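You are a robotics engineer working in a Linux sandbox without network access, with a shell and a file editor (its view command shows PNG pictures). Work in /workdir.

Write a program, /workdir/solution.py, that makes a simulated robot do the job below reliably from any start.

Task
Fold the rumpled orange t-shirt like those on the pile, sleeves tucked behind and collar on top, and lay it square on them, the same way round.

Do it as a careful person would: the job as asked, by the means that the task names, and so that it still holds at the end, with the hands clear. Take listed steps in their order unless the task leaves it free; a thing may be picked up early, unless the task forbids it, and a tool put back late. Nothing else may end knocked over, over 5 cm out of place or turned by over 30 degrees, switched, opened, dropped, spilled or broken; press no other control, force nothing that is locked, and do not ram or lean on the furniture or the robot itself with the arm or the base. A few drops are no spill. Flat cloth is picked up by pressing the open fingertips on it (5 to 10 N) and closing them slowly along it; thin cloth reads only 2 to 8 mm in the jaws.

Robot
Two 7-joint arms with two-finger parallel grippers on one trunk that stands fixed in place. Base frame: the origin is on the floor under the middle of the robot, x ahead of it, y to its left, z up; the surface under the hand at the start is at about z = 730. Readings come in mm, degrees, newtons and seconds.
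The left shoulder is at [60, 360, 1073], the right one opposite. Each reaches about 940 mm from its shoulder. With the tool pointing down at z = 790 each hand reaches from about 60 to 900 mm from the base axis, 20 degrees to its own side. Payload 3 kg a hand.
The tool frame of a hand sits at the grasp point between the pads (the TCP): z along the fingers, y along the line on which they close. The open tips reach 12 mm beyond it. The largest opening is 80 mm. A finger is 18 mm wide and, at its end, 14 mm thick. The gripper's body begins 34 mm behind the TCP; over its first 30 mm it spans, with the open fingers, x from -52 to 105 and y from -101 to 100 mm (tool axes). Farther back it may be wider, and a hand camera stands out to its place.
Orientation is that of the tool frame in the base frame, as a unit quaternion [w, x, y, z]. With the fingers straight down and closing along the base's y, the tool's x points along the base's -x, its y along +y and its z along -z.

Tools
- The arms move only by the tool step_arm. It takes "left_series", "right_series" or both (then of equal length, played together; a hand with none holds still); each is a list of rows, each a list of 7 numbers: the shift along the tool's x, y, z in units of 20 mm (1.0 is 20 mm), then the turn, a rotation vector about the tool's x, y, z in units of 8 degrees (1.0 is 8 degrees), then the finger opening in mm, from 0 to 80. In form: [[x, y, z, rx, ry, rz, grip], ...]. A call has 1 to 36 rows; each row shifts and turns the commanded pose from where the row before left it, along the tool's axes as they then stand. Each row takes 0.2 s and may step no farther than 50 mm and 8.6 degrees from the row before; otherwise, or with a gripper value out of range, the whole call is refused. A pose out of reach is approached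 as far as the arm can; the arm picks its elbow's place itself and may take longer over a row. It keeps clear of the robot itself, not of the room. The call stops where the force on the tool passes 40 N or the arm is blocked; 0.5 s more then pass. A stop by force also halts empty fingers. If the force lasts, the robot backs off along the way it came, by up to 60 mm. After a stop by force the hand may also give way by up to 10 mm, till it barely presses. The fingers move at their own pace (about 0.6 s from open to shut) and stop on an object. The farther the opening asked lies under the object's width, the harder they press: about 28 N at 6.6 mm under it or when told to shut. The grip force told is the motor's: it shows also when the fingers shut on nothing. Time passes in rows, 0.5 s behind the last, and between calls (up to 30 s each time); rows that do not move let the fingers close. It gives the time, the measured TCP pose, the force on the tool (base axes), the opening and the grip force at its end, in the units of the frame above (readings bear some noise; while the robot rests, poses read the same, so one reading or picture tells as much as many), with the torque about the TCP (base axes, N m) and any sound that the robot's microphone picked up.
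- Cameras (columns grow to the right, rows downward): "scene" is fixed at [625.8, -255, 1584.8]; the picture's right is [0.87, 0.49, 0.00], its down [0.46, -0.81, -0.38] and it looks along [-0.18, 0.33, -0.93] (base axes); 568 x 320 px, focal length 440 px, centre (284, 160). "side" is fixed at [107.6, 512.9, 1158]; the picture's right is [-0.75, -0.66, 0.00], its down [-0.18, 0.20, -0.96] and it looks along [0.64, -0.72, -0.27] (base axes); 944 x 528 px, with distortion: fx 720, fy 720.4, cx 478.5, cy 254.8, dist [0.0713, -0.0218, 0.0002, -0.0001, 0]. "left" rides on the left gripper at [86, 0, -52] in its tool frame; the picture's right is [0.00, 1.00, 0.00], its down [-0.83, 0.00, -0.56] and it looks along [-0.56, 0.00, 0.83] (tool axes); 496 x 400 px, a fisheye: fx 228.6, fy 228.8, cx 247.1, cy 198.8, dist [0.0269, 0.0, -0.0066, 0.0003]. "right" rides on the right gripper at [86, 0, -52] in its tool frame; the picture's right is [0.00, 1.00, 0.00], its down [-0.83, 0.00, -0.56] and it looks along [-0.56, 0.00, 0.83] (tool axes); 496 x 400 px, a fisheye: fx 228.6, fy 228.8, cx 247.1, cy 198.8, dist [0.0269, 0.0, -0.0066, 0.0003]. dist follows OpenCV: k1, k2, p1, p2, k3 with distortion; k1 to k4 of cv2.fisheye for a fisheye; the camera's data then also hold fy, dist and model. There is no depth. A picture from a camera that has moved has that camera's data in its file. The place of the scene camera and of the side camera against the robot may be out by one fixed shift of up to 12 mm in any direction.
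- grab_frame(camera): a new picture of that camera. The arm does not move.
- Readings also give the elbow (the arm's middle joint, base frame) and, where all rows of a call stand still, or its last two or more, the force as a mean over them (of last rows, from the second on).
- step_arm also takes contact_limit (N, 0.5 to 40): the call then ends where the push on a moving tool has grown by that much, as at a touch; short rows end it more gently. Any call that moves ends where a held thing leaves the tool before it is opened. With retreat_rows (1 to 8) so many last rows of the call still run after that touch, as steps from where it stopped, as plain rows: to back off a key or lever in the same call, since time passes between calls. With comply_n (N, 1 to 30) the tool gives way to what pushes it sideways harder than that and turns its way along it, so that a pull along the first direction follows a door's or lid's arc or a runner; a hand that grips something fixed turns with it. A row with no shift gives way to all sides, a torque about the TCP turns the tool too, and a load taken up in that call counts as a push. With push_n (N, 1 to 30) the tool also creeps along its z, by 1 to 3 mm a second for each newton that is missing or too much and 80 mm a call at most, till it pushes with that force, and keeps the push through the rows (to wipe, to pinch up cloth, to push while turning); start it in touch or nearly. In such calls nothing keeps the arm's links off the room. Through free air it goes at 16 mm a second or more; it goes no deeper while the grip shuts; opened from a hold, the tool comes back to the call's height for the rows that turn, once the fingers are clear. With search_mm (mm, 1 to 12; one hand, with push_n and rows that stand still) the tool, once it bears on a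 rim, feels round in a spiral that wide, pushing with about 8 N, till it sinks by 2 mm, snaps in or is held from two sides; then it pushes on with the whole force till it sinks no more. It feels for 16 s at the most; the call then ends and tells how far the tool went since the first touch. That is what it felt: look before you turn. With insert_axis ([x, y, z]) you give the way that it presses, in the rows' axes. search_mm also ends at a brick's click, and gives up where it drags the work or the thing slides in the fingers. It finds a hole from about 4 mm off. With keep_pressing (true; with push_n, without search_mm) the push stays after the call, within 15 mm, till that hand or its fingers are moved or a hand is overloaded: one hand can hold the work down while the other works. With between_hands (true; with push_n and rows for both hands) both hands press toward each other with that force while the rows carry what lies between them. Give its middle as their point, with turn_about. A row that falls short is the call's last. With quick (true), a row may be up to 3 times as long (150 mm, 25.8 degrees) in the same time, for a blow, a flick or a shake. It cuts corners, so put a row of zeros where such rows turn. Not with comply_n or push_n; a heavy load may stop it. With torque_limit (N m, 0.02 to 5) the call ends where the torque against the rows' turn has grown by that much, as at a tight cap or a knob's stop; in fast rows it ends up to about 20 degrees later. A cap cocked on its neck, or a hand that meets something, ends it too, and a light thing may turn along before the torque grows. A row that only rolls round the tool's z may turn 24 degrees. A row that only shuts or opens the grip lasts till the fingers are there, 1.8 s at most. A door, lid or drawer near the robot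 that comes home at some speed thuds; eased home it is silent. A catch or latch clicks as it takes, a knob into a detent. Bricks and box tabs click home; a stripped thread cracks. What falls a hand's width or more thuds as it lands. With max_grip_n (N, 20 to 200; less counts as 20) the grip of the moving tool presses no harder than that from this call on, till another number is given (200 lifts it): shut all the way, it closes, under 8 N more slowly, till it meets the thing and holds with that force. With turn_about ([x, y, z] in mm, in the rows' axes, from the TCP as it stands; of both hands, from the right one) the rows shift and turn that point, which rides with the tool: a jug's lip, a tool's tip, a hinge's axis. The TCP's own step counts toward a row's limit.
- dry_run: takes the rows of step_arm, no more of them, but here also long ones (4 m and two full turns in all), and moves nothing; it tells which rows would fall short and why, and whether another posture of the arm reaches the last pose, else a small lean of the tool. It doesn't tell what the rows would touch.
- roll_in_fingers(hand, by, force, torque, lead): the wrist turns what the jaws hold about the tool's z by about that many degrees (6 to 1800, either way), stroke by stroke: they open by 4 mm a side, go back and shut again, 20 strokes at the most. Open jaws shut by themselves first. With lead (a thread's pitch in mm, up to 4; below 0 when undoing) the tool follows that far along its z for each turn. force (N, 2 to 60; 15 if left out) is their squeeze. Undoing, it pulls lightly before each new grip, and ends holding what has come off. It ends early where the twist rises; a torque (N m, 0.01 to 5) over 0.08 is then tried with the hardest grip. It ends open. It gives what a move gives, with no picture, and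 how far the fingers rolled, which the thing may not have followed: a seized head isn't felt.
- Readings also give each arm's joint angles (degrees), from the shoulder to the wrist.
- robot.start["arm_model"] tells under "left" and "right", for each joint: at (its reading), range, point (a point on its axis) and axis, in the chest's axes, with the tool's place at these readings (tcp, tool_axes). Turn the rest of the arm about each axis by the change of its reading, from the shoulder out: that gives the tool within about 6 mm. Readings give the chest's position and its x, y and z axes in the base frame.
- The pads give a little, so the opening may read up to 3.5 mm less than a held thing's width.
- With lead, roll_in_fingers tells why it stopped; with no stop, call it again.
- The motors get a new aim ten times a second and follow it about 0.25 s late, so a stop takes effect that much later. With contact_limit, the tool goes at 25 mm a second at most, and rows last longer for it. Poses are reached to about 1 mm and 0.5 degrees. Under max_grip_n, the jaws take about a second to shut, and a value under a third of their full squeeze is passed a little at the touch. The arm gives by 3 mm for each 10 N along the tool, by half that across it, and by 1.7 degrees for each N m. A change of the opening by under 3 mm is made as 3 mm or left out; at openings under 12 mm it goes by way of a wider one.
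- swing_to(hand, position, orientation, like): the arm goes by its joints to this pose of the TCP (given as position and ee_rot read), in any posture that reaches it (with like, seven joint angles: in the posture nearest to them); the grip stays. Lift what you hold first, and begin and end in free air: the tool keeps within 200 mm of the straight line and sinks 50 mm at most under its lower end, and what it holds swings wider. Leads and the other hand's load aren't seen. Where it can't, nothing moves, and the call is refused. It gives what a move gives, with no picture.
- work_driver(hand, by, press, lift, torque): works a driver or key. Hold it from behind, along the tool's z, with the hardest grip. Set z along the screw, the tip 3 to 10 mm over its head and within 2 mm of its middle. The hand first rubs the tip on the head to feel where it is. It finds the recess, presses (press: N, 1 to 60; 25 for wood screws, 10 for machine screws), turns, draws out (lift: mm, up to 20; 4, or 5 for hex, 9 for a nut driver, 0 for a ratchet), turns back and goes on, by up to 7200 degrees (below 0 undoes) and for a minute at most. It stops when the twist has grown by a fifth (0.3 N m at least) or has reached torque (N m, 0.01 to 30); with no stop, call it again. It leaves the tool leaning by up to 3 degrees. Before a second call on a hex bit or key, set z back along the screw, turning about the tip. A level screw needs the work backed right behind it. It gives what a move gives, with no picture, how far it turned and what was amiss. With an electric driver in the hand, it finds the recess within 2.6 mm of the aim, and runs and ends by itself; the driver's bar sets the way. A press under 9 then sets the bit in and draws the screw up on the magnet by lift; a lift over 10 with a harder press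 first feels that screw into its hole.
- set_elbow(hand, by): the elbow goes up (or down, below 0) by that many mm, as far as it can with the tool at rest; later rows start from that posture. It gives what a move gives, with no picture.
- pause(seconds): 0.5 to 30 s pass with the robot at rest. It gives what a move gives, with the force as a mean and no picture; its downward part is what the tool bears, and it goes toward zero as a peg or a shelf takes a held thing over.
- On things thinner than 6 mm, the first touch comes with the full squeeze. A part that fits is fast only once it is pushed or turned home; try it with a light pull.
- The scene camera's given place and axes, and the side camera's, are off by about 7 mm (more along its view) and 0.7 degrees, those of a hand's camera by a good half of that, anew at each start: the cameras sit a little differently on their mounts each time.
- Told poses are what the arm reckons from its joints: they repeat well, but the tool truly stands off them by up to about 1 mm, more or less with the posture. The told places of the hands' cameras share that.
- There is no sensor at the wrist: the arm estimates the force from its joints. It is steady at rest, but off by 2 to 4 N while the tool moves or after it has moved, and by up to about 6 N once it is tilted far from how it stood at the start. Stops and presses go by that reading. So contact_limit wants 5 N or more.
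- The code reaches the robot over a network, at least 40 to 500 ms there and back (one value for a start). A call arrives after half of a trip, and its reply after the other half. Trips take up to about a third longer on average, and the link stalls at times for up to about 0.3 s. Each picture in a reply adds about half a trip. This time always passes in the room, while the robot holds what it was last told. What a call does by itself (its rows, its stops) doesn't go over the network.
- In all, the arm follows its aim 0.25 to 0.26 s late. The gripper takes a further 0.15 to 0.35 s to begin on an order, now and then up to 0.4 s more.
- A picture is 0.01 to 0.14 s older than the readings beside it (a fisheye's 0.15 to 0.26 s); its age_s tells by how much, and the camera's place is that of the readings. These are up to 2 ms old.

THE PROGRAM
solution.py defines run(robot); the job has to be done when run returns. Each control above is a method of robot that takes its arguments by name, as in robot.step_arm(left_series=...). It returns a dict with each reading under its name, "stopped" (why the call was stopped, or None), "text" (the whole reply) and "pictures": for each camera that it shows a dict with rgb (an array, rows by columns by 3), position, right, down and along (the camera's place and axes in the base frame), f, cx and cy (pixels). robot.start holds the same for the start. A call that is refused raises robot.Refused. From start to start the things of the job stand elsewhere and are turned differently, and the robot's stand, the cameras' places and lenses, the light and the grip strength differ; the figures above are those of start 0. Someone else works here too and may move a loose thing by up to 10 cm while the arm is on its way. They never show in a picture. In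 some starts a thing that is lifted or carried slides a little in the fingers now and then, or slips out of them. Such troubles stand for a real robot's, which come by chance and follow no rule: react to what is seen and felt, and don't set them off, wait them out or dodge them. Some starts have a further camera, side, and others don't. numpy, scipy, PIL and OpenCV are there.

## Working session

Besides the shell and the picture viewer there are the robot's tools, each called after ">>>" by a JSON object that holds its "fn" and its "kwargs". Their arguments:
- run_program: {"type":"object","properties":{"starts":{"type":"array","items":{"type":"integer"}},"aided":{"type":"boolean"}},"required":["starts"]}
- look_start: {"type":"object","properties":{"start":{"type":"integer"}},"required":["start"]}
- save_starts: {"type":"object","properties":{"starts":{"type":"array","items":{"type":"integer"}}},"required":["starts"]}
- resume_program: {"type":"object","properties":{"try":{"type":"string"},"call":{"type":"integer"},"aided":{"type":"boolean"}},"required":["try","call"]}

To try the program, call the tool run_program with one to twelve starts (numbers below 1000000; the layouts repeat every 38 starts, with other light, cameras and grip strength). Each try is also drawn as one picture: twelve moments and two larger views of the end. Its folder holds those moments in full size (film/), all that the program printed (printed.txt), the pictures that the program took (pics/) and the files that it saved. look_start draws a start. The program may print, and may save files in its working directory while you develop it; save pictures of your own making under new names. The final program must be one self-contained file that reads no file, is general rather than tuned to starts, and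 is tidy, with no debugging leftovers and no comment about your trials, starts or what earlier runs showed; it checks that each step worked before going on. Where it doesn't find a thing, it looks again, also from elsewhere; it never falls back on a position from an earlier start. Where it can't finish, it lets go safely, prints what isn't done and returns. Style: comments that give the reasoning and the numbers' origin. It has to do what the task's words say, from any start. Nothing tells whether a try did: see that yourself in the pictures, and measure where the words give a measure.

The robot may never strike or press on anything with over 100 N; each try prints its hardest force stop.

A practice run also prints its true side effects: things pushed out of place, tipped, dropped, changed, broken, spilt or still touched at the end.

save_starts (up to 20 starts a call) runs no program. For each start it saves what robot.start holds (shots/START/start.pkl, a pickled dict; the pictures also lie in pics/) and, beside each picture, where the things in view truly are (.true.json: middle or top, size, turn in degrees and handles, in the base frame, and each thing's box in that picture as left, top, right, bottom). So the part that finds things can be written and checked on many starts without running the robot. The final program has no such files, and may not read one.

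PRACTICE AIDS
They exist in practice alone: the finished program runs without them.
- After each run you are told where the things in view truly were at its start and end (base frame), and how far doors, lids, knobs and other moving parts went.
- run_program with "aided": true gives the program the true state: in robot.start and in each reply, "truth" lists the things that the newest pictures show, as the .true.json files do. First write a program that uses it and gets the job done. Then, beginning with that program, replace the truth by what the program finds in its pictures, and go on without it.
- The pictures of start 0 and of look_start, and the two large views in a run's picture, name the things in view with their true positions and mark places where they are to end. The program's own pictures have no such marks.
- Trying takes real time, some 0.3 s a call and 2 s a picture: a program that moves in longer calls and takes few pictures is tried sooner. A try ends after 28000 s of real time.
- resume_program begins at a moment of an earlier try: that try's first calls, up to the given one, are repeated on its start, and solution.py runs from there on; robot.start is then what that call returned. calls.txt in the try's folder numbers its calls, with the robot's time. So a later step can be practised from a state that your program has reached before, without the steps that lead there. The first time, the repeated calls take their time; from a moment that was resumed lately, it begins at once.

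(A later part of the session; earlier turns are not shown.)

```bash
cd /workdir && cat src/a_motion.py src/z_dev.py dev/build.sh
```

```text
import contextlib
import itertools
import re

import cv2
import numpy as np
from scipy.spatial import cKDTree
from scipy.spatial.transform import Rotation, Slerp

TABLE = 730.0
HANDS = ("left", "right")
OUT = {"left": 1.0, "right": -1.0}      # sign of y on a hand's own side
SHOULDER = {h: np.array([60.0, 360.0 * OUT[h], 1073.0]) for h in HANDS}
DOWN = np.diag([-1.0, 1.0, -1.0])       # fingers down, closing along y
TIP = 12.0                              # the fingertips reach this far past the TCP


class Trouble(Exception):
    """A step did not come out as planned; the table has to be looked at anew."""


def other(hand):
    return "right" if hand == "left" else "left"


def unit(v):
    v = np.asarray(v, float)
    return v / max(np.linalg.norm(v), 1e-9)


def heading(v):
    return float(np.degrees(np.arctan2(v[1], v[0])))


def way(degrees):
    return np.array([np.cos(np.radians(degrees)), np.sin(np.radians(degrees))])


def wrap(degrees, middle=0.0, period=360.0):
    return (degrees - middle + period / 2) % period - period / 2 + middle


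# ---------------------------------------------------------------- moving

def spare_reach(hand, position, finger_axis):
    """How much farther (mm) the wrist could go. From the arm model: the wrist centre lies
    207 mm behind the TCP and 88 mm off the tool's axis, and at most 719 mm from the shoulder."""
    to_shoulder = SHOULDER[hand] - (position - 207.0 * finger_axis)
    along = np.sum(to_shoulder * finger_axis, -1)
    across = np.sqrt(np.maximum(np.sum(to_shoulder ** 2, -1) - along ** 2, 0.0))
    return 719.0 - np.hypot(along, across - 88.0)


def attitude(yaw, pitch, roll):
    """Tool axes. At yaw 0 the hand's camera is on the robot's side and looks ahead;
    a positive pitch swings the fingers ahead, a positive roll to the hand's left."""
    angles = np.stack([yaw, -np.asarray(pitch), roll], -1)
    return Rotation.from_euler("ZYX", angles, degrees=True).as_matrix() @ DOWN


def ease_of_reach(hand, position, finger_axis):
    """Zero where the wrist is neither stretched out nor folded up, else the mm that are missing.
    The elbow's range lets the wrist come no nearer to the shoulder than 212 mm."""
    spare = spare_reach(hand, position, finger_axis)
    return np.minimum(spare - 8.0, 0.0) + np.minimum(719.0 - spare - 228.0, 0.0)


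def leaned(hand, poses):
    """Tool axes for rows of poses, leaning to or from the shoulder as far as reach demands."""
    axes = attitude(poses[:, 3], poses[:, 4], poses[:, 5])
    out = poses[:, :3] - SHOULDER[hand]
    hinge = np.stack([out[:, 1], -out[:, 0], 0 * out[:, 0]], -1)
    hinge /= np.linalg.norm(hinge, axis=1, keepdims=True)
    z = axes[:, :, 2]
    hinge[spare_reach(hand, poses[:, :3], z) > 250] *= -1
    leans = np.radians(np.arange(0.0, 70.0, 0.5))[:, None, None]
    tried = (z * np.cos(leans) + np.cross(hinge, z) * np.sin(leans)
             + hinge * np.sum(hinge * z, -1, keepdims=True) * (1 - np.cos(leans)))
    best = np.argmax(ease_of_reach(hand, poses[:, :3], tried), 0)
    return Rotation.from_rotvec(hinge * leans[best, 0]).as_matrix() @ axes


def between(frames, places):
    """Poses at fractional places in a list of them; the fingers take each opening at once."""
    poses = np.stack([np.interp(places, np.arange(len(frames)), c) for c in frames.T], 1)
    poses[:, 6] = frames[np.ceil(places - 1e-6).astype(int), 6]
    return poses


def level_pitch(hand, position, yaw, wanted=0.0):
    """The pitch nearest to the wanted one that brings a spot in reach with both fingertips level,
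    and the mm of reach still missing. Beyond 22 degrees the hand's camera would touch the table."""
    pitches = np.array(sorted(np.arange(-35.0, 22.5), key=lambda p: abs(p - wanted)))
    ease = ease_of_reach(hand, np.asarray(position), attitude(yaw + 0 * pitches, pitches, 0 * pitches)[:, :, 2])
    return pitches[np.argmax(ease)], -ease.max()


def stance(hand, spot, yaw, surface=TABLE):
    """Place, yaw and pitch for a pinch. Leaning sideways lifts one fingertip off the cloth, so far
    out the hand rather turns a little. 20 mm of missing reach make a lean of about 7 degrees."""
    tried = []
    for turn in (0, 15, -15, 30, -30, 45, -45, 60, -60):
        pitch, missing = level_pitch(hand, [*spot, surface + TIP], yaw + turn)
        tried.append((max(missing, 20.0), abs(turn), yaw + turn, pitch))
    _, _, yaw, pitch = min(tried)
    return dict(xy=np.asarray(spot), yaw=yaw, pitch=pitch, roll=0)


class Arms:
    """Both arms, steered by poses [x, y, z, yaw, pitch, roll, opening] in the base frame."""

    def __init__(self, robot):
        self.robot = robot
        self.now = robot.start
        self.script = None              # while a list, moves are noted in it and not made
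        self.aim = {}
        for h in HANDS:
            self.aim[h] = np.full(7, 0.0 if self.now[h + "_grasp_force"] > 10 else min(self.opening(h), 80.0))
            self._take_measured(h)

    def at(self, hand):
        return np.array(self.now[hand + "_position"], float)

    def axes(self, hand):
        w, x, y, z = self.now[hand + "_ee_rot"]
        return Rotation.from_quat([x, y, z, w]).as_matrix()

    def opening(self, hand):
        return float(self.now[hand + "_grip_width"])

    def holds(self, hand):
        """Shut on nothing the jaws read 0, on this cloth 2 to 8 mm."""
        return self.aim[hand][6] == 0 and self.opening(hand) > 1.2

    def picture(self, hand):
        return self.robot.grab_frame(camera=hand)["pictures"][hand]

    def _take_measured(self, hand):
        yaw, pitch, roll = Rotation.from_matrix(self.axes(hand) @ DOWN).as_euler("ZYX", degrees=True)
        self.aim[hand][:6] = [*self.at(hand), wrap(yaw, -60 * OUT[hand]), -pitch, roll]

    def _keyframes(self, hand, steps, count):
        """Each step is a dict that changes the pose, or some of xy, x, y, z, yaw, pitch, roll and grip."""
        slots = {"pose": slice(0, 7), "xy": slice(0, 2), "x": 0, "y": 1, "z": 2, "yaw": 3, "pitch": 4, "roll": 5, "grip": 6}
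        frames = [self.aim[hand].copy()]
        for step in list(steps) + [{}] * (count - len(steps)):
            frames.append(frames[-1].copy())
            for name, value in step.items():
                frames[-1][slots[name]] = value
        return np.array(frames)

    def move(self, steps, pace=45.0, ease=0, wait=0, **options):
        """Take the hands through their lists of steps, in time with each other. pace is in mm a
        row; ease spreads the start and the stop over that many rows, so that hanging cloth
        swings less; wait adds rows at rest."""
        count = max(len(s) for s in steps.values())
        frames = {h: self._keyframes(h, steps.get(h, []), count) for h in HANDS}
        if self.script is not None:
            self.script += [{h: frames[h][k + 1] for h in HANDS} for k in range(count)]
            self.aim = {h: frames[h][-1].copy() for h in HANDS}
            return
        grid = np.linspace(0, count, 60 * count + 1)
        dense, axes, cost = {}, {}, np.zeros(len(grid) - 1)
        for h in steps:
            dense[h] = between(frames[h], grid)
            axes[h] = Rotation.from_matrix(leaned(h, dense[h]))
            shift = np.linalg.norm(np.diff(dense[h][:, :3], axis=0), axis=1)
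            turn = np.degrees((axes[h][:-1].inv() * axes[h][1:]).magnitude())
            cost = np.maximum(cost, np.maximum(shift / pace, turn / 7.5))   # a row turns 8.6 at most
        done = np.concatenate([[0.0], np.cumsum(cost + 1e-6)])
        rows = max(int(np.ceil(done[-1] + ease - 0.01)), 1)
        k = np.arange(rows) + 0.5
        speed = np.minimum(1.0, np.minimum(k, rows - k) / ease) if ease else np.ones(rows)
        place = np.interp(np.cumsum(speed) / speed.sum() * done[-1], done, np.arange(len(grid)))
        place = np.concatenate([place, place[-1:].repeat(wait)])
        paths = {h: (between(frames[h], place / 60), Slerp(np.arange(len(grid)), axes[h])(place).as_matrix()) for h in steps}
        for first in range(0, len(place), 36):
            self._play({h: (p[first:first + 36], r[first:first + 36]) for h, (p, r) in paths.items()}, options)

    def rows(self, steps, **options):
        """Play the steps as they are, one to a row, and go on from the height where they end."""
        if self.script is not None:
            return self.move({h: steps[h][-1:] for h in steps})
        poses = {h: self._keyframes(h, steps[h], len(steps[h]))[1:] for h in steps}
        self._play({h: (p, leaned(h, p)) for h, p in poses.items()}, options)
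        for h in steps:
            self.aim[h][2] = self.at(h)[2]

    def _series(self, paths, longest=(49.5, 8.5)):
        """Rows, each in the tool's axes as the row before leaves them."""
        series = {}
        for h, (poses, axes) in paths.items():
            position, frame, rows = self.at(h), self.axes(h), []
            for pose, wanted in zip(poses, axes):
                shift = frame.T @ (pose[:3] - position)
                turn = np.degrees(Rotation.from_matrix(frame.T @ wanted).as_rotvec())
                shift *= min(1.0, longest[0] / max(np.linalg.norm(shift), 1e-9))
                turn *= min(1.0, longest[1] / max(np.linalg.norm(turn), 1e-9))
                rows.append([*(shift / 20).tolist(), *(turn / 8).tolist(), float(pose[6])])
                position = position + frame @ shift
                frame = frame @ Rotation.from_rotvec(turn, degrees=True).as_matrix()
            series[h + "_series"] = rows
        return series

    def _play(self, paths, options):
        self.now = self.robot.step_arm(**self._series(paths), **options)
        short = False
        for h, (poses, _) in paths.items():
            self.aim[h] = poses[-1].copy()
            if np.linalg.norm(self.at(h) - poses[-1, :3]) > 12 or self.now["stopped"]:
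                short = True
                self._take_measured(h)
        if short:
            raise Trouble("a move fell short: %s" % (self.now["stopped"] or "out of reach"))

    def swing(self, hand, pose, elbow):
        """Go by the joints to a pose in free air, with the elbow from upright (0) to turned out (1).
        Turned out, it keeps the forearms apart, and the wrist from lining up with the forearm."""
        inward = -OUT[hand] * heading(pose[:2] - SHOULDER[hand][:2])
        like = [inward - 60 * elbow, 55 * elbow, 75 * elbow, 125, -60 * elbow, 55, inward + OUT[hand] * pose[3] + 20 * elbow]
        x, y, z, w = Rotation.from_matrix(leaned(hand, pose[None])[0]).as_quat().tolist()
        try:
            self.now = self.robot.swing_to(hand=hand, position=pose[:3].tolist(), orientation=[w, x, y, z],
                                           like=[float(a) for a in like])
        except self.robot.Refused as refusal:
            log('swing refused', refusal)
            return False
        self.aim[hand][:6] = pose[:6]
        if np.linalg.norm(self.at(hand) - pose[:3]) > 12 or self.now["stopped"]:
            self._take_measured(hand)
        return True

    def travel(self, goals, clear=TABLE + 200.0, upright=True):
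        """Take empty hands up and over to poses in free air. An arm that has wound itself up goes
        by its joints instead, and so does one whose elbow has strayed from upright."""
        poses = {h: self._keyframes(h, [goals[h]], 1)[-1] for h in goals}
        try:
            self.move({h: [dict(z=max(self.aim[h][2], clear)), goals[h]] for h in goals})
        except Trouble:
            if "force" in str(self.now["stopped"]):
                raise
        for h in goals:
            if np.linalg.norm(self.at(h) - poses[h][:3]) > 12 or (upright and abs(self.now[h + "_joint angles"][2]) > 35):
                self.swing(h, poses[h], 0.0)
        if any(np.linalg.norm(self.at(h) - poses[h][:3]) > 12 for h in goals):
            self.move({h: [goals[h]] for h in goals})

    def perform(self, act, hands=HANDS, elbow=0.0):
        """Carry out the moves of act, whose first pose is in free air. An arm cannot change its
        posture while it holds cloth, so a dry run first picks elbows that get through all of them."""
        aim, self.script = {h: self.aim[h].copy() for h in HANDS}, []
        try:
            act()
        finally:
            script, self.script, self.aim = self.script, None, aim
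        frames = {h: np.array([s[h] for s in script]) for h in hands}
        self.travel({h: dict(pose=frames[h][0]) for h in hands}, upright=not elbow)
        places = np.linspace(0, len(script) - 1, 36 // (len(script) - 1) * (len(script) - 1) + 1)[1:]
        paths = {h: (between(frames[h], places), leaned(h, between(frames[h], places))) for h in hands}
        posture, got = dict.fromkeys(hands, 0.0), {}

        def adopt(elbows):
            for h, e in zip(hands, elbows):
                if posture[h] != e and self.swing(h, frames[h][0], e):
                    posture[h] = e

        for elbows in sorted(itertools.product((0.0, 0.5, 1.0), repeat=len(hands)), key=lambda e: np.abs(np.subtract(e, elbow)).sum()):
            adopt(elbows)
            text = self.robot.dry_run(**self._series(paths, (np.inf, np.inf)))["text"]
            got[elbows] = min([int(row) for row in re.findall(r"row (\d+):", text)], default=np.inf)
            if got[elbows] == np.inf:
                break
        adopt(max(got, key=got.get))
        log('PERFORM', act.__qualname__.split('.')[1], len(places), got)
        act()

# DEV
import time as _time, pickle as _pickle, os as _os, traceback as _tb
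_STARTS={'[592.8, 198.4, 1058.6]': 0, '[514.4, 235.2, 1042.1]': 1, '[429.2, 320.9, 1070.9]': 2, '[593.8, 146.2, 1058.7]': 3, '[605.8, 155.3, 1085.8]': 4, '[603.1, 122.6, 1071.9]': 5, '[407.8, -46.7, 1083.3]': 6, '[640.3, 276.7, 1090.0]': 7, '[603.7, 276.4, 1009.8]': 8, '[515.4, 243.8, 1014.1]': 9, '[536.8, 280.1, 995.9]': 10, '[529.8, 281.0, 1090.2]': 11, '[408.7, 37.9, 1090.3]': 12, '[482.7, 48.1, 1039.8]': 13, '[657.0, 116.0, 1085.8]': 14, '[587.3, 182.0, 1079.2]': 15, '[520.4, 96.4, 1094.5]': 16, '[580.0, 249.8, 1060.4]': 17, '[407.6, 47.4, 1056.2]': 18, '[648.6, 177.1, 1030.0]': 19, '[652.1, 178.7, 1081.7]': 20, '[520.4, 294.4, 1069.3]': 21, '[491.5, 219.6, 1036.4]': 22, '[545.7, 90.3, 1001.1]': 23, '[577.3, 173.0, 1096.2]': 24, '[547.9, 265.8, 1085.6]': 25, '[544.4, 225.6, 1058.1]': 26, '[664.5, 197.8, 1021.5]': 27, '[489.9, 257.4, 1068.9]': 28, '[679.6, 126.8, 1073.0]': 29, '[630.8, 204.4, 997.8]': 30, '[561.2, 165.0, 1013.3]': 31, '[551.9, 116.9, 1090.2]': 32, '[607.6, 211.7, 1002.3]': 33, '[606.2, 228.7, 993.7]': 34, '[616.6, 222.6, 1092.1]': 35, '[656.9, 184.3, 1058.1]': 36, '[577.7, 278.0, 1048.0]': 37}
_S={'attempt':0,'n':0,'shots':0,'robot':None}
_ORDER=[0,6,11,14,32,25,22,30,33,5,12,19]
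def ATTEMPTS(): return 2
def V(n,every=1):
    k=_ORDER.index(_S['n']) if _S['n'] in _ORDER else _S['n']
    return k//every%n
def log(*a):
    with open('log.txt','a') as f: print(*a,file=f)
def _r(v): return np.round(np.array(v,float)).astype(int).tolist()
class _Log:
    def __init__(s,robot):
        s.r=robot; s.start=robot.start; s.Refused=robot.Refused; s.t0=_time.time(); s.n=0; s.last=None
    def __getattr__(s,name):
        def call(**k):
            rep=getattr(s.r,name)(**k); s.n+=1
            if name=='dry_run':
                log(f'#{s.n} dry',rep['text'].split(chr(10))[0][:200] if 'other arm' in rep['text'] else rep['text'][:300].replace(chr(10),' ')); return rep
            if name=='grab_frame':
                tr=[t for t in rep.get('truth') or [] if t['name']=='orange t-shirt']
                txt=' '.join(f"{a}={np.array(t[a]).tolist()}".replace('.0','').replace(' ','') for t in tr for a in t if a not in('name','box','centre'))
                txt+=' '+' '.join(f"P{_r(t['centre'][:2])}{round(t['yaw']+90)}".replace(' ','') for t in rep.get('truth') or [] if 'folded' in t['name'])
                if txt!=s.last: log(f"#{s.n} pic {k['camera']}",txt)
                s.last=txt
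                return rep
            n=len(k.get('left_series') or k.get('right_series') or [])
            extra=[l for l in rep['text'].split('\n') if 'reach' in l or 'sound' in l or 'heard' in l]
            log(f"#{s.n} [{_time.time()-s.t0:.0f}s t={rep['t']}] {name[:4]} {n}",{a:b for a,b in k.items() if a in('hand','push_n','contact_limit')} or '',
              *[f"| {h[0]} {_r(rep[h+'_position'])} F{_r(rep[h+'_wrist_force'])} w{rep[h+'_grip_width']} q{_r(rep[h+'_joint angles'])}".replace(', ',',') for h in HANDS if h+'_series' in k or k.get('hand')==h],rep['stopped'] or '',*extra)
            return rep
        return call
def dbg(tag,plan,points=(),polys=(),masks=()):
    _S['shots']+=1
    im=np.clip(plan.colour*200,0,255).astype(np.uint8)[:,:,::-1].copy()
    px=lambda p:np.round((np.asarray(p,float)[...,:2][...,::-1]-[PLAN_Y[0],PLAN_X[0]])/CELL).astype(np.int32)
    for m in masks: cv2.drawContours(im,cv2.findContours(m.astype(np.uint8),cv2.RETR_LIST,cv2.CHAIN_APPROX_NONE)[0],-1,(255,0,255),1)
    for p in polys: cv2.polylines(im,[px(p)],True,(0,160,0),1)
    for p in points: cv2.circle(im,tuple(px(p).tolist()),3,(255,0,0),-1)
    cv2.imwrite(f"d{_S['shots']:02d}_{tag}.png",im[::-1,::-1])
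    _pickle.dump(plan.cameras,open(f"d{_S['shots']:02d}_{tag}.pkl",'wb'))
def snap(tag):
    _S['shots']+=1; r=_S['robot']
    for cam in ('side','scene'):
        if cam in _S['cams'] and (cam=='side' or tag=='carry'):
            cv2.imwrite(f"s{_S['shots']:02d}_{tag}_{cam}.jpg",r.grab_frame(camera=cam)['pictures'][cam]['rgb'][:,:,::-1])
_run=run
def run(robot):
    _S['n']=_STARTS.get(str(robot.start['left_position']),100+int(robot.start['left_position'][0]*10)); _S['robot']=_Log(robot); _S['cams']=list(robot.start['pictures']) or ['side','scene']
    log('start',_S['n'],_os.getcwd())
    try: _run(_S['robot'])
    except Exception as e:
        log(_tb.format_exc()); print('EXC',repr(e)[:100])
cd /workdir; cat src/a_motion.py src/b_vision.py src/b2_shape.py src/b3_finding.py src/c_job.py src/z_dev.py $1 > solution.py; python3 -c "import runpy; runpy.run_path('solution.py'); print('ok')"; python3 -m pyflakes solution.py 2>/dev/null | head
```

```bash
cd /workdir && cat src/b3_finding.py
```

```text
# ---------------------------------------------------------------- finding things

PILE_TOP = TABLE + 41.0                 # two folded shirts
PILE_SIZE = np.array([244.0, 215.0])    # from fold to collar, and across
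WIDTH = 214.0                           # between the side folds; they spread a little under the upper half


class Frame:
    """Axes of something that lies on the table: along its length, and across to the left of that."""

    def __init__(self, origin, angle):
        self.origin, self.angle = np.asarray(origin, float), float(angle)
        self.along, self.across = way(angle), way(angle + 90)

    def place(self, along, across):
        return self.origin + along * self.along + across * self.across

    def local(self, points):
        return (np.asarray(points) - self.origin) @ turned(self.angle)

    def box(self, size=PILE_SIZE):
        return np.array([self.place(i * size[0] / 2, j * size[1] / 2) for i, j in ((1, 1), (1, -1), (-1, -1), (-1, 1))])

    def leftmost(self):
        return self.box()[:, 1].max()


def find_edge(cameras):
    """The x of the table's near edge: the last line at which the picture brightens over most of its
    width. Seen from above the table, what lies below hides 17 mm more behind that edge."""
    plan = Plan(cameras, TABLE)
    bare = plan.seen[:-6] & ~plan.orange[:-6] & ~plan.orange[6:]
    rises = np.mean(((plan.light[6:] > 1.07 * plan.light[:-6]) & bare)[:, abs(PLAN_Y) < 250], 1)
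    rows = np.nonzero((rises > 0.55) & (PLAN_X[3:-3] < 600))[0]
    return PLAN_X[3 + rows[-1]] - 17 if len(rows) else None


def find_pile(camera, spot=None):
    """The pile by its print, which lies 10 mm under its highest point.
    A shirt that lies open shows a print too, but has more cloth round it."""
    plan = Plan([camera], PILE_TOP - 10)
    piles = [Frame(middle, angle) for middle, angle, misfit in plan.prints() if misfit < 7]

    def crowded(pile):
        ring = filled(pile.box(PILE_SIZE + 110)) & ~filled(pile.box(PILE_SIZE + 50))
        return area(ring & plan.orange) / area(ring)

    piles = [p for p in piles if crowded(p) < 0.35 and (spot is None or np.linalg.norm(p.origin - spot) < 200)]
    return min(piles, key=crowded) if piles else None


def stack_mask(plan, spot):
    stacks = [m for m in plan.garments() if np.linalg.norm(points_of(m).mean(0) - spot) < 200]
    if not stacks:
        raise Trouble("the pile does not show")
    return max(stacks, key=area)


def edge_point(mask, inside, direction):
    """Where a ray from inside a mask leaves it for good."""
    points = inside + np.arange(0.0, 400.0)[:, None] * direction
    cells = np.round((points - [PLAN_X[0], PLAN_Y[0]]) / CELL).astype(int)
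    cells = np.clip(cells, 0, np.array(mask.shape) - 1)
    hits = np.nonzero(mask[cells[:, 0], cells[:, 1]])[0]
    if not len(hits):
        raise Trouble("no cloth where it should lie")
    return points[hits[-1]]


def side_line(mask, frame, sign, stations):
    """How far out the cloth reaches on one side of a frame, at each station along it."""
    across = way(frame.angle + 90)
    return np.array([frame.local(edge_point(mask, frame.place(s, 0), sign * across))[1] for s in stations])


class OpenShirt(Lie):
    """The shirt lying open, collar to the left. Its near side is folded over on top, as the hands
    left it; the far side is the one that is pinched next."""

    def __init__(self, plan, mask):
        super().__init__(mask)
        if self.score < 360 or abs(wrap(self.angle + 90)) > 30:
            raise Trouble("the shirt does not lie open")
        self.face_up = area(opened(~grown(~mask, 10) & ~plan.orange, 3)) > 2500       # a fifth of the print
        self.along, self.out = way(self.angle), way(self.angle + 90)
        self.edge = outline(mask)
        down, self.aside = self.local(self.edge).T
        self.tip = np.argmin(np.where((self.aside > 15) & (self.aside < 105), down, np.inf))
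        self.corner, near = (self.edge[np.argmax(self.edge @ (self.along + k * self.out))] for k in (0.8, -0.8))
        self.sleeve = self.edge[np.argmax(self.aside)]
        # With nothing folded under, the hem's corner is square (it reads about 100 degrees) and
        # 502 mm from the collar's tip, and 270 to 320 mm of the hem show.
        wedge = 360 * area(mask & (np.hypot(PLAN_X[:, None] - self.corner[0], PLAN_Y - self.corner[1]) < 100)) / (np.pi * 100 ** 2)
        self.length, hem = np.linalg.norm(self.corner - [self.edge[self.tip], near], axis=1)
        self.smooth = self.length > 472 and 88 < wedge < 108 and hem > 245
        stations = np.arange(70.0, 421.0, 50.0)
        fold = np.array([self.aside[abs(down - s) < 5].min(initial=0) for s in stations])
        slope, offset = np.polyfit(stations, fold, 1)
        self.fold = Frame(self.place(0, offset), self.angle + np.degrees(slope))
        bow = abs(fold - offset - slope * stations).max()
        span = self.fold.local([self.edge[self.tip], self.sleeve, self.corner])[:, 1] - [NECK[1], SLEEVE_TIP[1], HALF_WIDTH]
        self.half_folded = self.smooth and not self.face_up and bow < 14 and np.all(abs(span - [104, 95, 90]) < [17, 50, 30])
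        log('lie', round(self.score), round(self.angle), 'up', self.face_up, 'length', round(self.length), 'wedge', round(wedge), 'hem', round(hem), self.smooth,
            'fold', fold.round().astype(int).tolist(), 'bow', round(bow), 'span', span.round(), self.half_folded)

    def line(self, out_top, out_hem):
        """Pinch places at the ends of a line down the far side, that far from the middle line at the
        shoulder and at the hem. They are measured off the collar's tip and the hem's corner, as
        pleats may lie between."""
        wanted = np.hypot(np.interp(out_top, HALF_CUT[2:6, 1], HALF_CUT[2:6, 0]) - NECK[0], out_top - NECK[1])
        miss = abs(np.linalg.norm(self.edge - self.edge[self.tip], axis=1) - wanted)
        top = self.edge[np.argmin(np.where(self.aside > self.aside[self.tip], miss, np.inf))]
        hem = edge_point(self.mask, self.corner - (HALF_WIDTH - 3 - out_hem) * self.out - 100 * self.along, self.along)
        return {"left": top + 16 * self.along, "right": hem - 16 * self.along}


class Folded(Frame):
    """The shirt with both sides folded in, which should be that long; the frame points from its middle
    to the collar, which lies to the left."""

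    def __init__(self, plan, mask, length):
        super().__init__(points_of(mask).mean(0), 90)
        self.mask = mask
        self.length = np.ptp(self.local(points_of(mask))[:, 0])
        stations = np.linspace(25 - self.length / 2, self.length / 2 - 65, 7)
        for _ in range(2):
            right, left = (side_line(mask, self, sign, stations) for sign in (-1, 1))
            slope, offset = np.polyfit(stations, (right + left) / 2, 1)
            super().__init__(self.place(0, offset), self.angle + np.degrees(slope))
        end, collar = np.percentile(self.local(points_of(mask))[:, 0], [1.0, 99.9]) - [3, 0]
        super().__init__(self.place((end + collar) / 2, 0), self.angle)
        self.length, self.widths = collar - end, left - right
        self.widest = abs(self.local(points_of(mask))[:, 1]).max()
        log('folded', self.origin.round(), round(self.angle, 1), 'length', round(self.length), 'widths', self.widths.round().astype(int).tolist(), 'widest', round(self.widest))
        if abs(self.length - length) > 22 or abs(self.widths - 212).max() > 24 or abs(self.angle - 90) > 15:
            raise Trouble("the fold came out crooked")


def far_end(mask, frame, half):
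    """The end that is away from the collar, between two hands that far from the middle line: its
    place along the frame, and how much farther out it lies at the hand on the frame's right."""
    right, left = (frame.local(edge_point(mask, frame.place(0, t), -frame.along))[0] for t in (-half, half))
    return (left + right) / 2, np.clip((left - right) / 2, -12, 12)


class Stack:
    """The shirt on the pile, seen from above. Each fault is given as a share of what is allowed."""

    def __init__(self, camera, pile):
        self.mask = stack_mask(Plan([camera], PILE_TOP + 15), pile.origin)
        prints = Plan([camera], PILE_TOP + 26).prints()
        if not prints:
            raise Trouble("the shirt's print does not show on top")
        middle, angle, misfit = prints[0]
        angle = wrap(angle - pile.angle)
        # The collar is too faint to be found, but keeps its place against the print within 5 mm.
        self.neck = pile.local(middle) + [94.0 - 0.6 * angle, 25.0 + 1.2 * angle]
        overhang = abs(pile.local(outline(self.mask))).max(0) - PILE_SIZE / 2
        # On smooth cloth the dots keep their pattern within 4 mm; a pleat shifts them by 6 to 10.
        self.faults = {"it reaches past the pile's edges": overhang.max() / 25,
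                       "its collar is out of place": abs(self.neck - [112, 0]).max() / 22,
                       "it lies askew": abs(angle) / 12,
                       "it is not smooth": misfit / 6}
        self.worst = max(self.faults, key=self.faults.get)
        log('stack over', overhang.round(), 'neck', self.neck.round(), 'angle', round(angle, 1), 'misfit', round(misfit, 1), 'worst', round(self.faults[self.worst], 2))
```

```bash
cd /workdir && sed -n 262,325p src/c_job.py
```

```text
        along = line["left"] - line["right"]
        stances = {h: stance(h, line[h], wrap(heading(along), -90 * OUT[h], 180)) for h in HANDS}
        stances["right"]["roll"] = 3 * np.sign(along @ way(stances["right"]["yaw"] + 90))

        def act():
            self.pinch({h: dict(stances[h], grip=g) for h, g in zip(HANDS, (36, 44))}, least=(1.2, 3.15))
            self.hang_and_lay(np.linalg.norm(line["left"] - line["right"]) + 4, top)

        self.arms.perform(act)

    # ------------------------------------------------------------ folding

    def fold_near_side(self):
        """Turn the shirt over till it lies smooth and face down, its near side folded onto its back."""
        for turns in range(5):
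            shirt = OpenShirt(*self.look(self.yc, 4, 'lie'))
            if turns and shirt.half_folded:
                return shirt
            if turns and shirt.length < 465:
                break
            line = shirt.line(121, 127)
            self.turn_over(line, shirt.local(line["left"])[0])
        raise Trouble("the shirt does not come to lie smooth")

    def fold_far_side(self, shirt):
        """Take the far sleeve and hem corner, and mirror them in a line alongside the near fold."""
        arms, T, edge = self.arms, TABLE, shirt.fold
        high = V(2)
        log('variant far', 'WH'[high])
        spots = {"left": shirt.sleeve - 10 * shirt.out + 3 * shirt.along, "right": shirt.corner - 18 * (shirt.along + shirt.out)}
        yaws = {"left": edge.angle + 90, "right": edge.angle + 180}
        steps = {}
        for h, lift, width, used in (("left", 80, WIDTH + 6, 62), ("right", 40, WIDTH - 11, 36)):
            along, across = edge.local(spots[h])
            end = 2 * width - across + used
            steps[h] = [dict(xy=edge.place(along, across + k * (end - across)), z=T + z, pitch=0)
                        for k, z in ((0.12, 15 + 0.6 * lift), (0.5, 15 + lift), (0.88, 22 + 0.5 * lift), (1, 25))]
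            log('far', h, round(along), round(across), round(end))
            if h == "left" and high:
                level, landing = along, end
                steps[h][1].update(pitch=30, z=T + 100)
                steps[h][2].update(pitch=40, z=T + 85)
                steps[h][3].update(pitch=40, z=T + 72, xy=edge.place(along, end + 8))

        def act():
            lean = level_pitch("left", [*spots["left"], T + TIP], yaws["left"], 15)[0]
            self.pinch({"left": dict(xy=spots["left"], yaw=yaws["left"], pitch=lean, roll=0),
                        "right": stance("right", spots["right"], yaws["right"])}, 36)
            arms.move(steps, pace=20, ease=1)
            self.release(HANDS, 30)
            if high:
                arms.move({"left": [dict(xy=edge.place(level, landing - 40), z=T + 72)]}, pace=15)
            arms.move({h: [dict(z=T + 85)] for h in HANDS}, pace=20)

        arms.perform(act)

    def follow(self, stops, **options):
        self.arms.move({h: [stop[h] for stop in stops] for h in HANDS}, **options)

    def pinch_abreast(self, grip, opening, surface, feel=2):
        """So close together, the hands lean apart as far as their reach allows. Near the robot the
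        left one does the leaning, as the right one's wrist would line up with its forearm."""
        right = np.clip(0.13 * (grip["right"]["xy"][0] - 370), 0, 20)
        lean = {"left": min(28 - right, 20), "right": right}
```

```bash
cd /workdir && cat src/b_vision.py src/b2_shape.py; cat dev/score.py dev/first.py dev/ed.py dev/fake4.py
```

```text
# ---------------------------------------------------------------- seeing

CELL = 2.0                              # mm a pixel in the plan view, about what the cameras resolve
PLAN_X = np.arange(100.0, 1260.0, CELL)     # rows of the plan view
PLAN_Y = np.arange(-1000.0, 900.0, CELL)    # its columns
# The print's green, blue, red and purple dots (260 mm2 each), measured on the pile:
# mm from its middle toward the collar, and to the left.
DOTS = np.array([(-14.3, 3.6), (-29.1, -30.8), (-57.1, 52.9), (-83.9, 23.5)])


def project(camera, points):
    """Pixels of base-frame points in a hand's fisheye, and whether each is in free view."""
    ray = points - camera["position"]
    x, y, z = ray @ camera["right"], ray @ camera["down"], ray @ camera["along"]
    r = np.hypot(x, y) + 1e-9
    angle = np.arctan2(r, z)
    bent = angle * np.polyval([*camera["dist"][::-1], 1.0], angle ** 2)
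    u = camera["cx"] + camera["f"] * bent * x / r
    v = camera["cy"] + camera["fy"] * bent * y / r
    height, width = camera["rgb"].shape[:2]
    inside = (angle < 1.02) & (u > 2) & (u < width - 3) & (v > 2) & (v < height - 3)
    # The fingertips begin 13 degrees below the camera's axis, the gripper's body at 36;
    # open fingers leave a window of 14 degrees to each side between them.
    below, aside = np.arctan2(y, z), np.arctan2(abs(x), z)
    free = (below < np.radians(13)) | ((below < np.radians(35)) & (aside < np.radians(14)))
    return u, v, inside & free


def balanced(rgb):
    """Colours as shares of the grey table's, which takes out exposure and colour cast."""
    pixels = rgb.reshape(-1, 3)[::7].astype(np.float32) + 1
    grey = pixels[(np.ptp(pixels, axis=1) < 0.3 * pixels.max(1)) & (pixels.mean(1) > 60)]
    if len(grey) < 100:
        grey = pixels
    bright = grey.mean(1)
    table = np.median(grey[bright >= np.median(bright)], 0)
    return (rgb.astype(np.float32) + 3) / (table + 3)


class Plan:
    """The pictures of one moment, laid on a level plane at the given height."""

    def __init__(self, cameras, height, screen=None):
        """screen: the corners of a box, behind which nothing counts as seen."""
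        self.cameras = cameras
        grid = np.stack(np.broadcast_arrays(PLAN_X[:, None], PLAN_Y[None], height), -1).astype(np.float32)
        total, weight = 0.0, 0.0
        for camera in cameras:
            u, v, free = project(camera, grid)
            if screen is not None:
                eye = np.asarray(camera["position"])
                shade = eye[:2] + (screen - eye)[:, :2] * ((height - eye[2]) / (screen[:, 2:] - eye[2]))
                free &= ~filled(cv2.convexHull(shade.astype(np.float32))[:, 0])
            colour = cv2.remap(balanced(camera["rgb"]), u.astype(np.float32), v.astype(np.float32), cv2.INTER_LINEAR)
            # Steep views count most: raised cloth is displaced least in them.
            ray = grid - camera["position"]
            share = free * (ray[..., 2] ** 2 / np.sum(ray ** 2, -1)) ** 6
            total, weight = total + colour * share[..., None], weight + share
        self.seen = weight > 1e-7
        self.colour = np.where(self.seen[..., None], total / np.maximum(weight, 1e-7)[..., None], 1.0).astype(np.float32)
        smooth = cv2.GaussianBlur(self.colour, (0, 0), 0.8)
        self.light = smooth.mean(2)
        self.red = np.log(smooth[..., 0] / smooth[..., 1])
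        self.yellow = np.log(smooth[..., 1] / smooth[..., 2])
        # Against the table, red and yellow read 0.5 and 0.55 on the cloth, 0.22 and 0.35 on
        # wicker, and 0.07 and 0.3 on the print's cream ground.
        self.orange = (self.red > 0.31) & (self.yellow > 0.12)
        self.cream = opened((self.red < 0.14) & (self.red > -0.03) & (self.yellow > 0.17) & (self.light > 0.6), 3)

    def garments(self):
        """Filled masks of all orange things."""
        printed = grown(self.cream & grown(opened(self.orange, 5), 40), 10) & (self.yellow > 0.17)
        cloth = self.orange | printed
        cloth = opened(cv2.morphologyEx(cloth.astype(np.uint8), cv2.MORPH_CLOSE, disc(2)), 2)
        found = []
        for contour in cv2.findContours(cloth.astype(np.uint8), cv2.RETR_EXTERNAL, cv2.CHAIN_APPROX_NONE)[0]:
            mask = cv2.drawContours(np.zeros(cloth.shape, np.uint8), [contour], -1, 1, -1) > 0
            if area(mask & self.orange) > 2500:
                found.append(mask)
        return found

    def prints(self):
        """Each print that shows its four darkest dots: the middle and the heading (toward the collar)
        of the folded shirt that would bear it, and by how many mm the dots are out of their pattern."""
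        red, yellow = self.red, self.yellow
        colours = [(red < -0.2) & (yellow > 0.2), (red < 0.1) & (yellow < -0.25), (red > 0.72) & (yellow < 0.36), (red > 0.25) & (yellow < -0.25)]
        spots = []
        for colour in colours:
            _, _, sizes, middles = cv2.connectedComponentsWithStats(colour.astype(np.uint8))
            dot = abs(sizes[:, cv2.CC_STAT_AREA] * CELL ** 2 - 260) < 200
            spots.append([PLAN_X[0], PLAN_Y[0]] + CELL * middles[dot, ::-1])
        found = []
        for green in spots[0]:
            for dots in itertools.product(*(s[np.linalg.norm(s - green, axis=1) < 90] for s in spots[1:])):
                seen = np.array([green, *dots])
                spread = (DOTS - DOTS.mean(0)).T @ seen
                angle = heading([spread[0, 0] + spread[1, 1], spread[0, 1] - spread[1, 0]])
                middles = seen - DOTS @ turned(angle).T
                found.append((middles.mean(0), angle, np.linalg.norm(middles - middles.mean(0), axis=1).max()))
        return sorted((f for f in found if f[2] < 15), key=lambda f: f[2])


def disc(radius):
    n = 2 * int(round(radius / CELL)) + 1
    return cv2.getStructuringElement(cv2.MORPH_ELLIPSE, (n, n))


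def opened(mask, radius):
    return cv2.morphologyEx(mask.astype(np.uint8), cv2.MORPH_OPEN, disc(radius)) > 0


def grown(mask, radius):
    return cv2.distanceTransform((~mask).astype(np.uint8), cv2.DIST_L2, 5) <= radius / CELL


def area(mask):
    return float(np.count_nonzero(mask)) * CELL ** 2


def points_of(mask):
    return np.stack([PLAN_X[rows], PLAN_Y[columns]], 1)


def outline(mask):
    contours = cv2.findContours(mask.astype(np.uint8), cv2.RETR_EXTERNAL, cv2.CHAIN_APPROX_NONE)[0]
    pixels = max(contours, key=len)[:, 0]
    return np.stack([PLAN_X[pixels[:, 1]], PLAN_Y[pixels[:, 0]]], 1)


def filled(polygon):
    pixels = (np.asarray(polygon)[:, ::-1] - [PLAN_Y[0], PLAN_X[0]]) / CELL
    mask = np.zeros((len(PLAN_X), len(PLAN_Y)), np.uint8)
    return cv2.fillPoly(mask, [np.round(pixels * 8).astype(np.int32)], 1, shift=3) > 0


def tip_direction(mask, tip, radius=45.0):
    """The way that a tip of the outline points."""
    points = points_of(mask)
    return unit(tip - points[np.linalg.norm(points - tip, axis=1) < radius].mean(0))


# ---------------------------------------------------------------- the shirt's cut

# Measured on the shirt lying flat, in mm: (down from the collar, out from the middle line).
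LENGTH, HALF_WIDTH = 488.0, 184.0
NECK, SHOULDER_SEAM, SLEEVE_TIP = (2.0, 57.0), (50.0, 150.0), (134.0, 267.0)
CUFF_END, ARMPIT = (217.0, 204.0), (204.0, 176.0)
HALF_CUT = np.array([(16.0, 0.0), (13.0, 35.0), NECK, (12.0, 68.0), SHOULDER_SEAM, (88.0, 215.0), SLEEVE_TIP,
                     CUFF_END, ARMPIT, (LENGTH, HALF_WIDTH), (LENGTH, 0.0)])
CUT = np.vstack([HALF_CUT, HALF_CUT[-2:0:-1] * [1, -1]])


def resampled(polygon, step=5.0):
    """Evenly spaced points of a closed outline, with their outward normals."""
    x, y = np.asarray(polygon, float).T
    if np.sum(x * np.roll(y, -1) - y * np.roll(x, -1)) < 0:
        x, y = x[::-1], y[::-1]
    x, y = np.append(x, x[0]), np.append(y, y[0])
    run = np.concatenate([[0], np.cumsum(np.hypot(np.diff(x), np.diff(y)))])
    at = np.arange(0, run[-1], step)
    points = np.stack([np.interp(at, run, x), np.interp(at, run, y)], 1)
    along = np.roll(points, -2, 0) - np.roll(points, 2, 0)
    along /= np.linalg.norm(along, axis=1, keepdims=True) + 1e-9
    return points, along[:, ::-1] * [1, -1]


def turned(degrees):
    c, s = way(degrees)
    return np.array([[c, -s], [s, c]])


class Lie:
    """Where the cut lies best in an outline, of which only a part has to match."""

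    def __init__(self, mask, cut=CUT, weights=None):
        self.mask = mask
        self.rim, self.normals = resampled(outline(mask))
        self.cut, self.cut_normals = resampled(cut)
        # Straight sides and hem match any fold line, so the shaped upper edge counts for more.
        self.weights = np.where(self.cut[:, 0] < CUFF_END[0] + 2, 1.0, 0.35)
        self.tree = cKDTree(self.rim)
        found = [self._refined(*guess) for guess in self._voted()]
        self.score, self.angle, self.origin, self.matched = max(found, key=lambda f: f[0])

    def _voted(self):
        """Each pair of points with like normals votes for the shift that joins them."""
        peaks = []
        for angle in range(0, 360, 4):
            rotation = turned(angle)
            i, j = np.nonzero(self.cut_normals @ rotation.T @ self.normals.T > np.cos(np.radians(12)))
            shifts = self.rim[j] - self.cut[i] @ rotation.T
            cells = np.floor((shifts - shifts.min(0)) / 6).astype(int)
            votes = np.zeros(cells.max(0) + 1, np.float32)
            np.add.at(votes, tuple(cells.T), self.weights[i])
            votes = cv2.GaussianBlur(votes, (0, 0), 1.0)
            best = np.unravel_index(np.argmax(votes), votes.shape)
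            peaks.append((votes[best], angle, shifts.min(0) + (np.array(best) + 0.5) * 6))
        return [p[1:] for p in sorted(peaks, key=lambda p: -p[0])[:14]]

    def _refined(self, angle, origin):
        for spread in (14, 12, 10, 8, 7, 6, 6, 6):
            arms, normals = self.cut @ turned(angle).T, self.cut_normals @ turned(angle).T
            distance, j = self.tree.query(arms + origin)
            matched = np.exp(-(distance / spread) ** 2 / 2) * (np.sum(normals * self.normals[j], 1) > 0.85)
            share = (matched * self.weights)[:, None]
            rows = np.column_stack([normals, (arms[:, 0] * normals[:, 1] - arms[:, 1] * normals[:, 0]) / 200])
            error = np.sum((self.rim[j] - arms - origin) * normals, 1)
            step = np.linalg.solve(rows.T @ (rows * share) + 0.5 * np.eye(3), (rows * share).T @ error)
            origin, angle = origin + step[:2], angle + np.degrees(step[2] / 200)
        # Folds only take cloth inward, so what lies outside the cut speaks against a match.
        spilled = area(self.mask & ~grown(filled(self.cut @ turned(angle).T + origin), 12))
        return 5.0 * np.sum(share) - spilled / 150, wrap(angle), origin, matched

    def sleeve_tips(self):
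        """The tips of those sleeves that lie spread in the outline."""
        tips = [np.multiply(SLEEVE_TIP, [1, side]) for side in (1, -1)]
        return [self.rim[self.tree.query(self.place(*tip))[1]] for tip in tips
                if self.score > 400 and self.matched[np.linalg.norm(self.cut - tip, axis=1) < 60].mean() > 0.6]

    def place(self, down, out):
        return self.origin + turned(self.angle) @ [down, out]

    def local(self, points):
        return (np.asarray(points) - self.origin) @ turned(self.angle)
"true end state in the pile's frame, from the last logged picture"
import sys,glob,re,numpy as np
def way(a): return np.array([np.cos(np.radians(a)),np.sin(np.radians(a))])
for d in sorted(glob.glob(f'/workdir/runs/{sys.argv[1]}_start*'),key=lambda d:int(d.split('start')[1])):
    L=[l for l in open(d+'/log.txt') if ' pic ' in l and 'corners' in l and ' P[' in l]
    if not L: continue
    l=L[-1]; g=lambda k:np.array(eval(re.search(r'\b'+k+r'=(\S+)',l).group(1)),float)
    P=re.findall(r'P(\[[-\d,]+\])(-?\d+)',l)[0]; o=np.array(eval(P[0])); a=float(P[1])
    f=lambda p:np.column_stack([(np.atleast_2d(p)[:,:2]-o)@way(a),(np.atleast_2d(p)[:,:2]-o)@way(a+90),np.atleast_2d(p)[:,2]-771]).round().astype(int)
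    c=f(g('corners')); c=c[np.argsort(np.arctan2(c[:,1],c[:,0]))]
    print(d.split('start')[1],'corners',str(c.tolist()).replace(' ',''),'top',g('top_z')-771,'hem',str(f(g('own_corners'))[:2].tolist()).replace(' ',''),'neck',f(g('neck'))[0],g('lies_open'))
"true state in the pile's frame at each 'stack' line (and before a brush)"
import sys,glob,re,numpy as np
def way(a): return np.array([np.cos(np.radians(a)),np.sin(np.radians(a))])
def show(l,P):
    g=lambda k:np.array(eval(re.search(r'\b'+k+r'=(\S+)',l).group(1)),float)
    o=np.array(eval(P[0])); a=float(P[1])
    f=lambda p:np.column_stack([(np.atleast_2d(p)[:,:2]-o)@way(a),(np.atleast_2d(p)[:,:2]-o)@way(a+90),np.atleast_2d(p)[:,2]-771]).round().astype(int)
    c=f(g('corners')); c=c[np.argsort(np.arctan2(c[:,1],c[:,0]))]
    return ' '.join(map(str,['corners',str(c.tolist()).replace(' ',''),'top',int(g('top_z')-771),'hem',str(f(g('own_corners'))[:2].tolist()).replace(' ',''),'neck',str(f(g('neck'))[0].tolist()).replace(' ','')]))
for d in sorted(glob.glob(f'/workdir/runs/{sys.argv[1]}_start*'),key=lambda d:int(d.split('start')[1])):
    last=P=None; v=''; brush=False
    for l in open(d+'/log.txt'):
        if l.startswith('variant'): v+=' '+l[8:].strip().replace('carry ','').replace('far ','')
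        if l.startswith('before brush'): brush=True
        if ' pic ' in l:
            if ' P[' in l: P=re.findall(r'P(\[[-\d,]+\])(-?\d+)',l)[0]
            if 'corners' in l:
                last=l
                if brush: print(d.split('start')[1],' pre',show(last,P)); brush=False
        if l.startswith('stack') and last: print(d.split('start')[1],show(last,P),v); v=''
A,B,C,V_='/workdir/src/a_motion.py','/workdir/src/b3_finding.py','/workdir/src/c_job.py','/workdir/src/b_vision.py'
def sub(f,a,b):
    s=open(f).read(); assert s.count(a)==1,(f,a,s.count(a)); open(f,'w').write(s.replace(a,b))
def between(f,a,b,new):
    s=open(f).read(); i=s.index(a); j=s.index(b,i); open(f,'w').write(s[:i]+new+s[j:])
"offline smoke test: an ideal robot, shown the pictures of an earlier try in their order"
import sys,pickle,runpy,numpy as np,os,glob,json,cv2
from scipy.spatial.transform import Rotation as R
d='/workdir/runs/'+(sys.argv[1] if len(sys.argv)>1 else '026_start0')+'/'; os.makedirs('/tmp/f',exist_ok=True); os.chdir('/tmp/f'); open('log.txt','w')
def cam(f):
    j=json.load(open(f[:-4]+'.json')); j=j.get('camera',j) if isinstance(j.get('camera'),dict) else j
    c={k:np.array(v) if isinstance(v,list) else v for k,v in j.items()}; c['rgb']=np.ascontiguousarray(cv2.imread(f)[:,:,::-1]); return c
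files=[f for f in sorted(glob.glob(d+'pics/*.png')) if ('left' in f or 'right' in f) and '/000_' not in f]
class Robot:
    class Refused(Exception): pass
    def __init__(s): s.start=pickle.load(open(f'/workdir/shots/0/start.pkl','rb')); s.s=dict(s.start,stopped=None,text='',t=0); s.i=0
    def step_arm(s,**k):
        for h in('left','right'):
            if h+'_series' not in k: continue
            w,x,y,z=s.s[h+'_ee_rot']; r=R.from_quat([x,y,z,w]); p=np.array(s.s[h+'_position']); assert len(k[h+'_series'])<=36
            for row in k[h+'_series']: p=p+r.apply(np.array(row[:3])*20); r=r*R.from_rotvec(np.array(row[3:6])*8,degrees=True)
            x,y,z,w=r.as_quat(); s.s.update({h+'_position':p,h+'_ee_rot':[w,x,y,z],h+'_grip_width':row[6] or 4})
        return dict(s.s)
    def swing_to(s,hand,position,orientation,like): s.s.update({hand+'_position':position,hand+'_ee_rot':orientation}); return dict(s.s)
    def dry_run(s,**k): assert all(len(v)<=36 for v in k.values()); return dict(text='')
    def grab_frame(s,camera):
        if camera not in('left','right'): return dict(pictures={camera:s.start['pictures'][camera]})
        f=files[min(s.i,len(files)-1)]; s.i+=1
        return dict(pictures={camera:cam(f)})
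g=runpy.run_path('/workdir/solution.py'); G=g['run'].__globals__; G.update(g)
for a in sys.argv[2:]: exec(a,G)
g['run'](Robot())
print(*[l[:200] for l in open('log.txt') if not l.startswith('#')],sep='')
```

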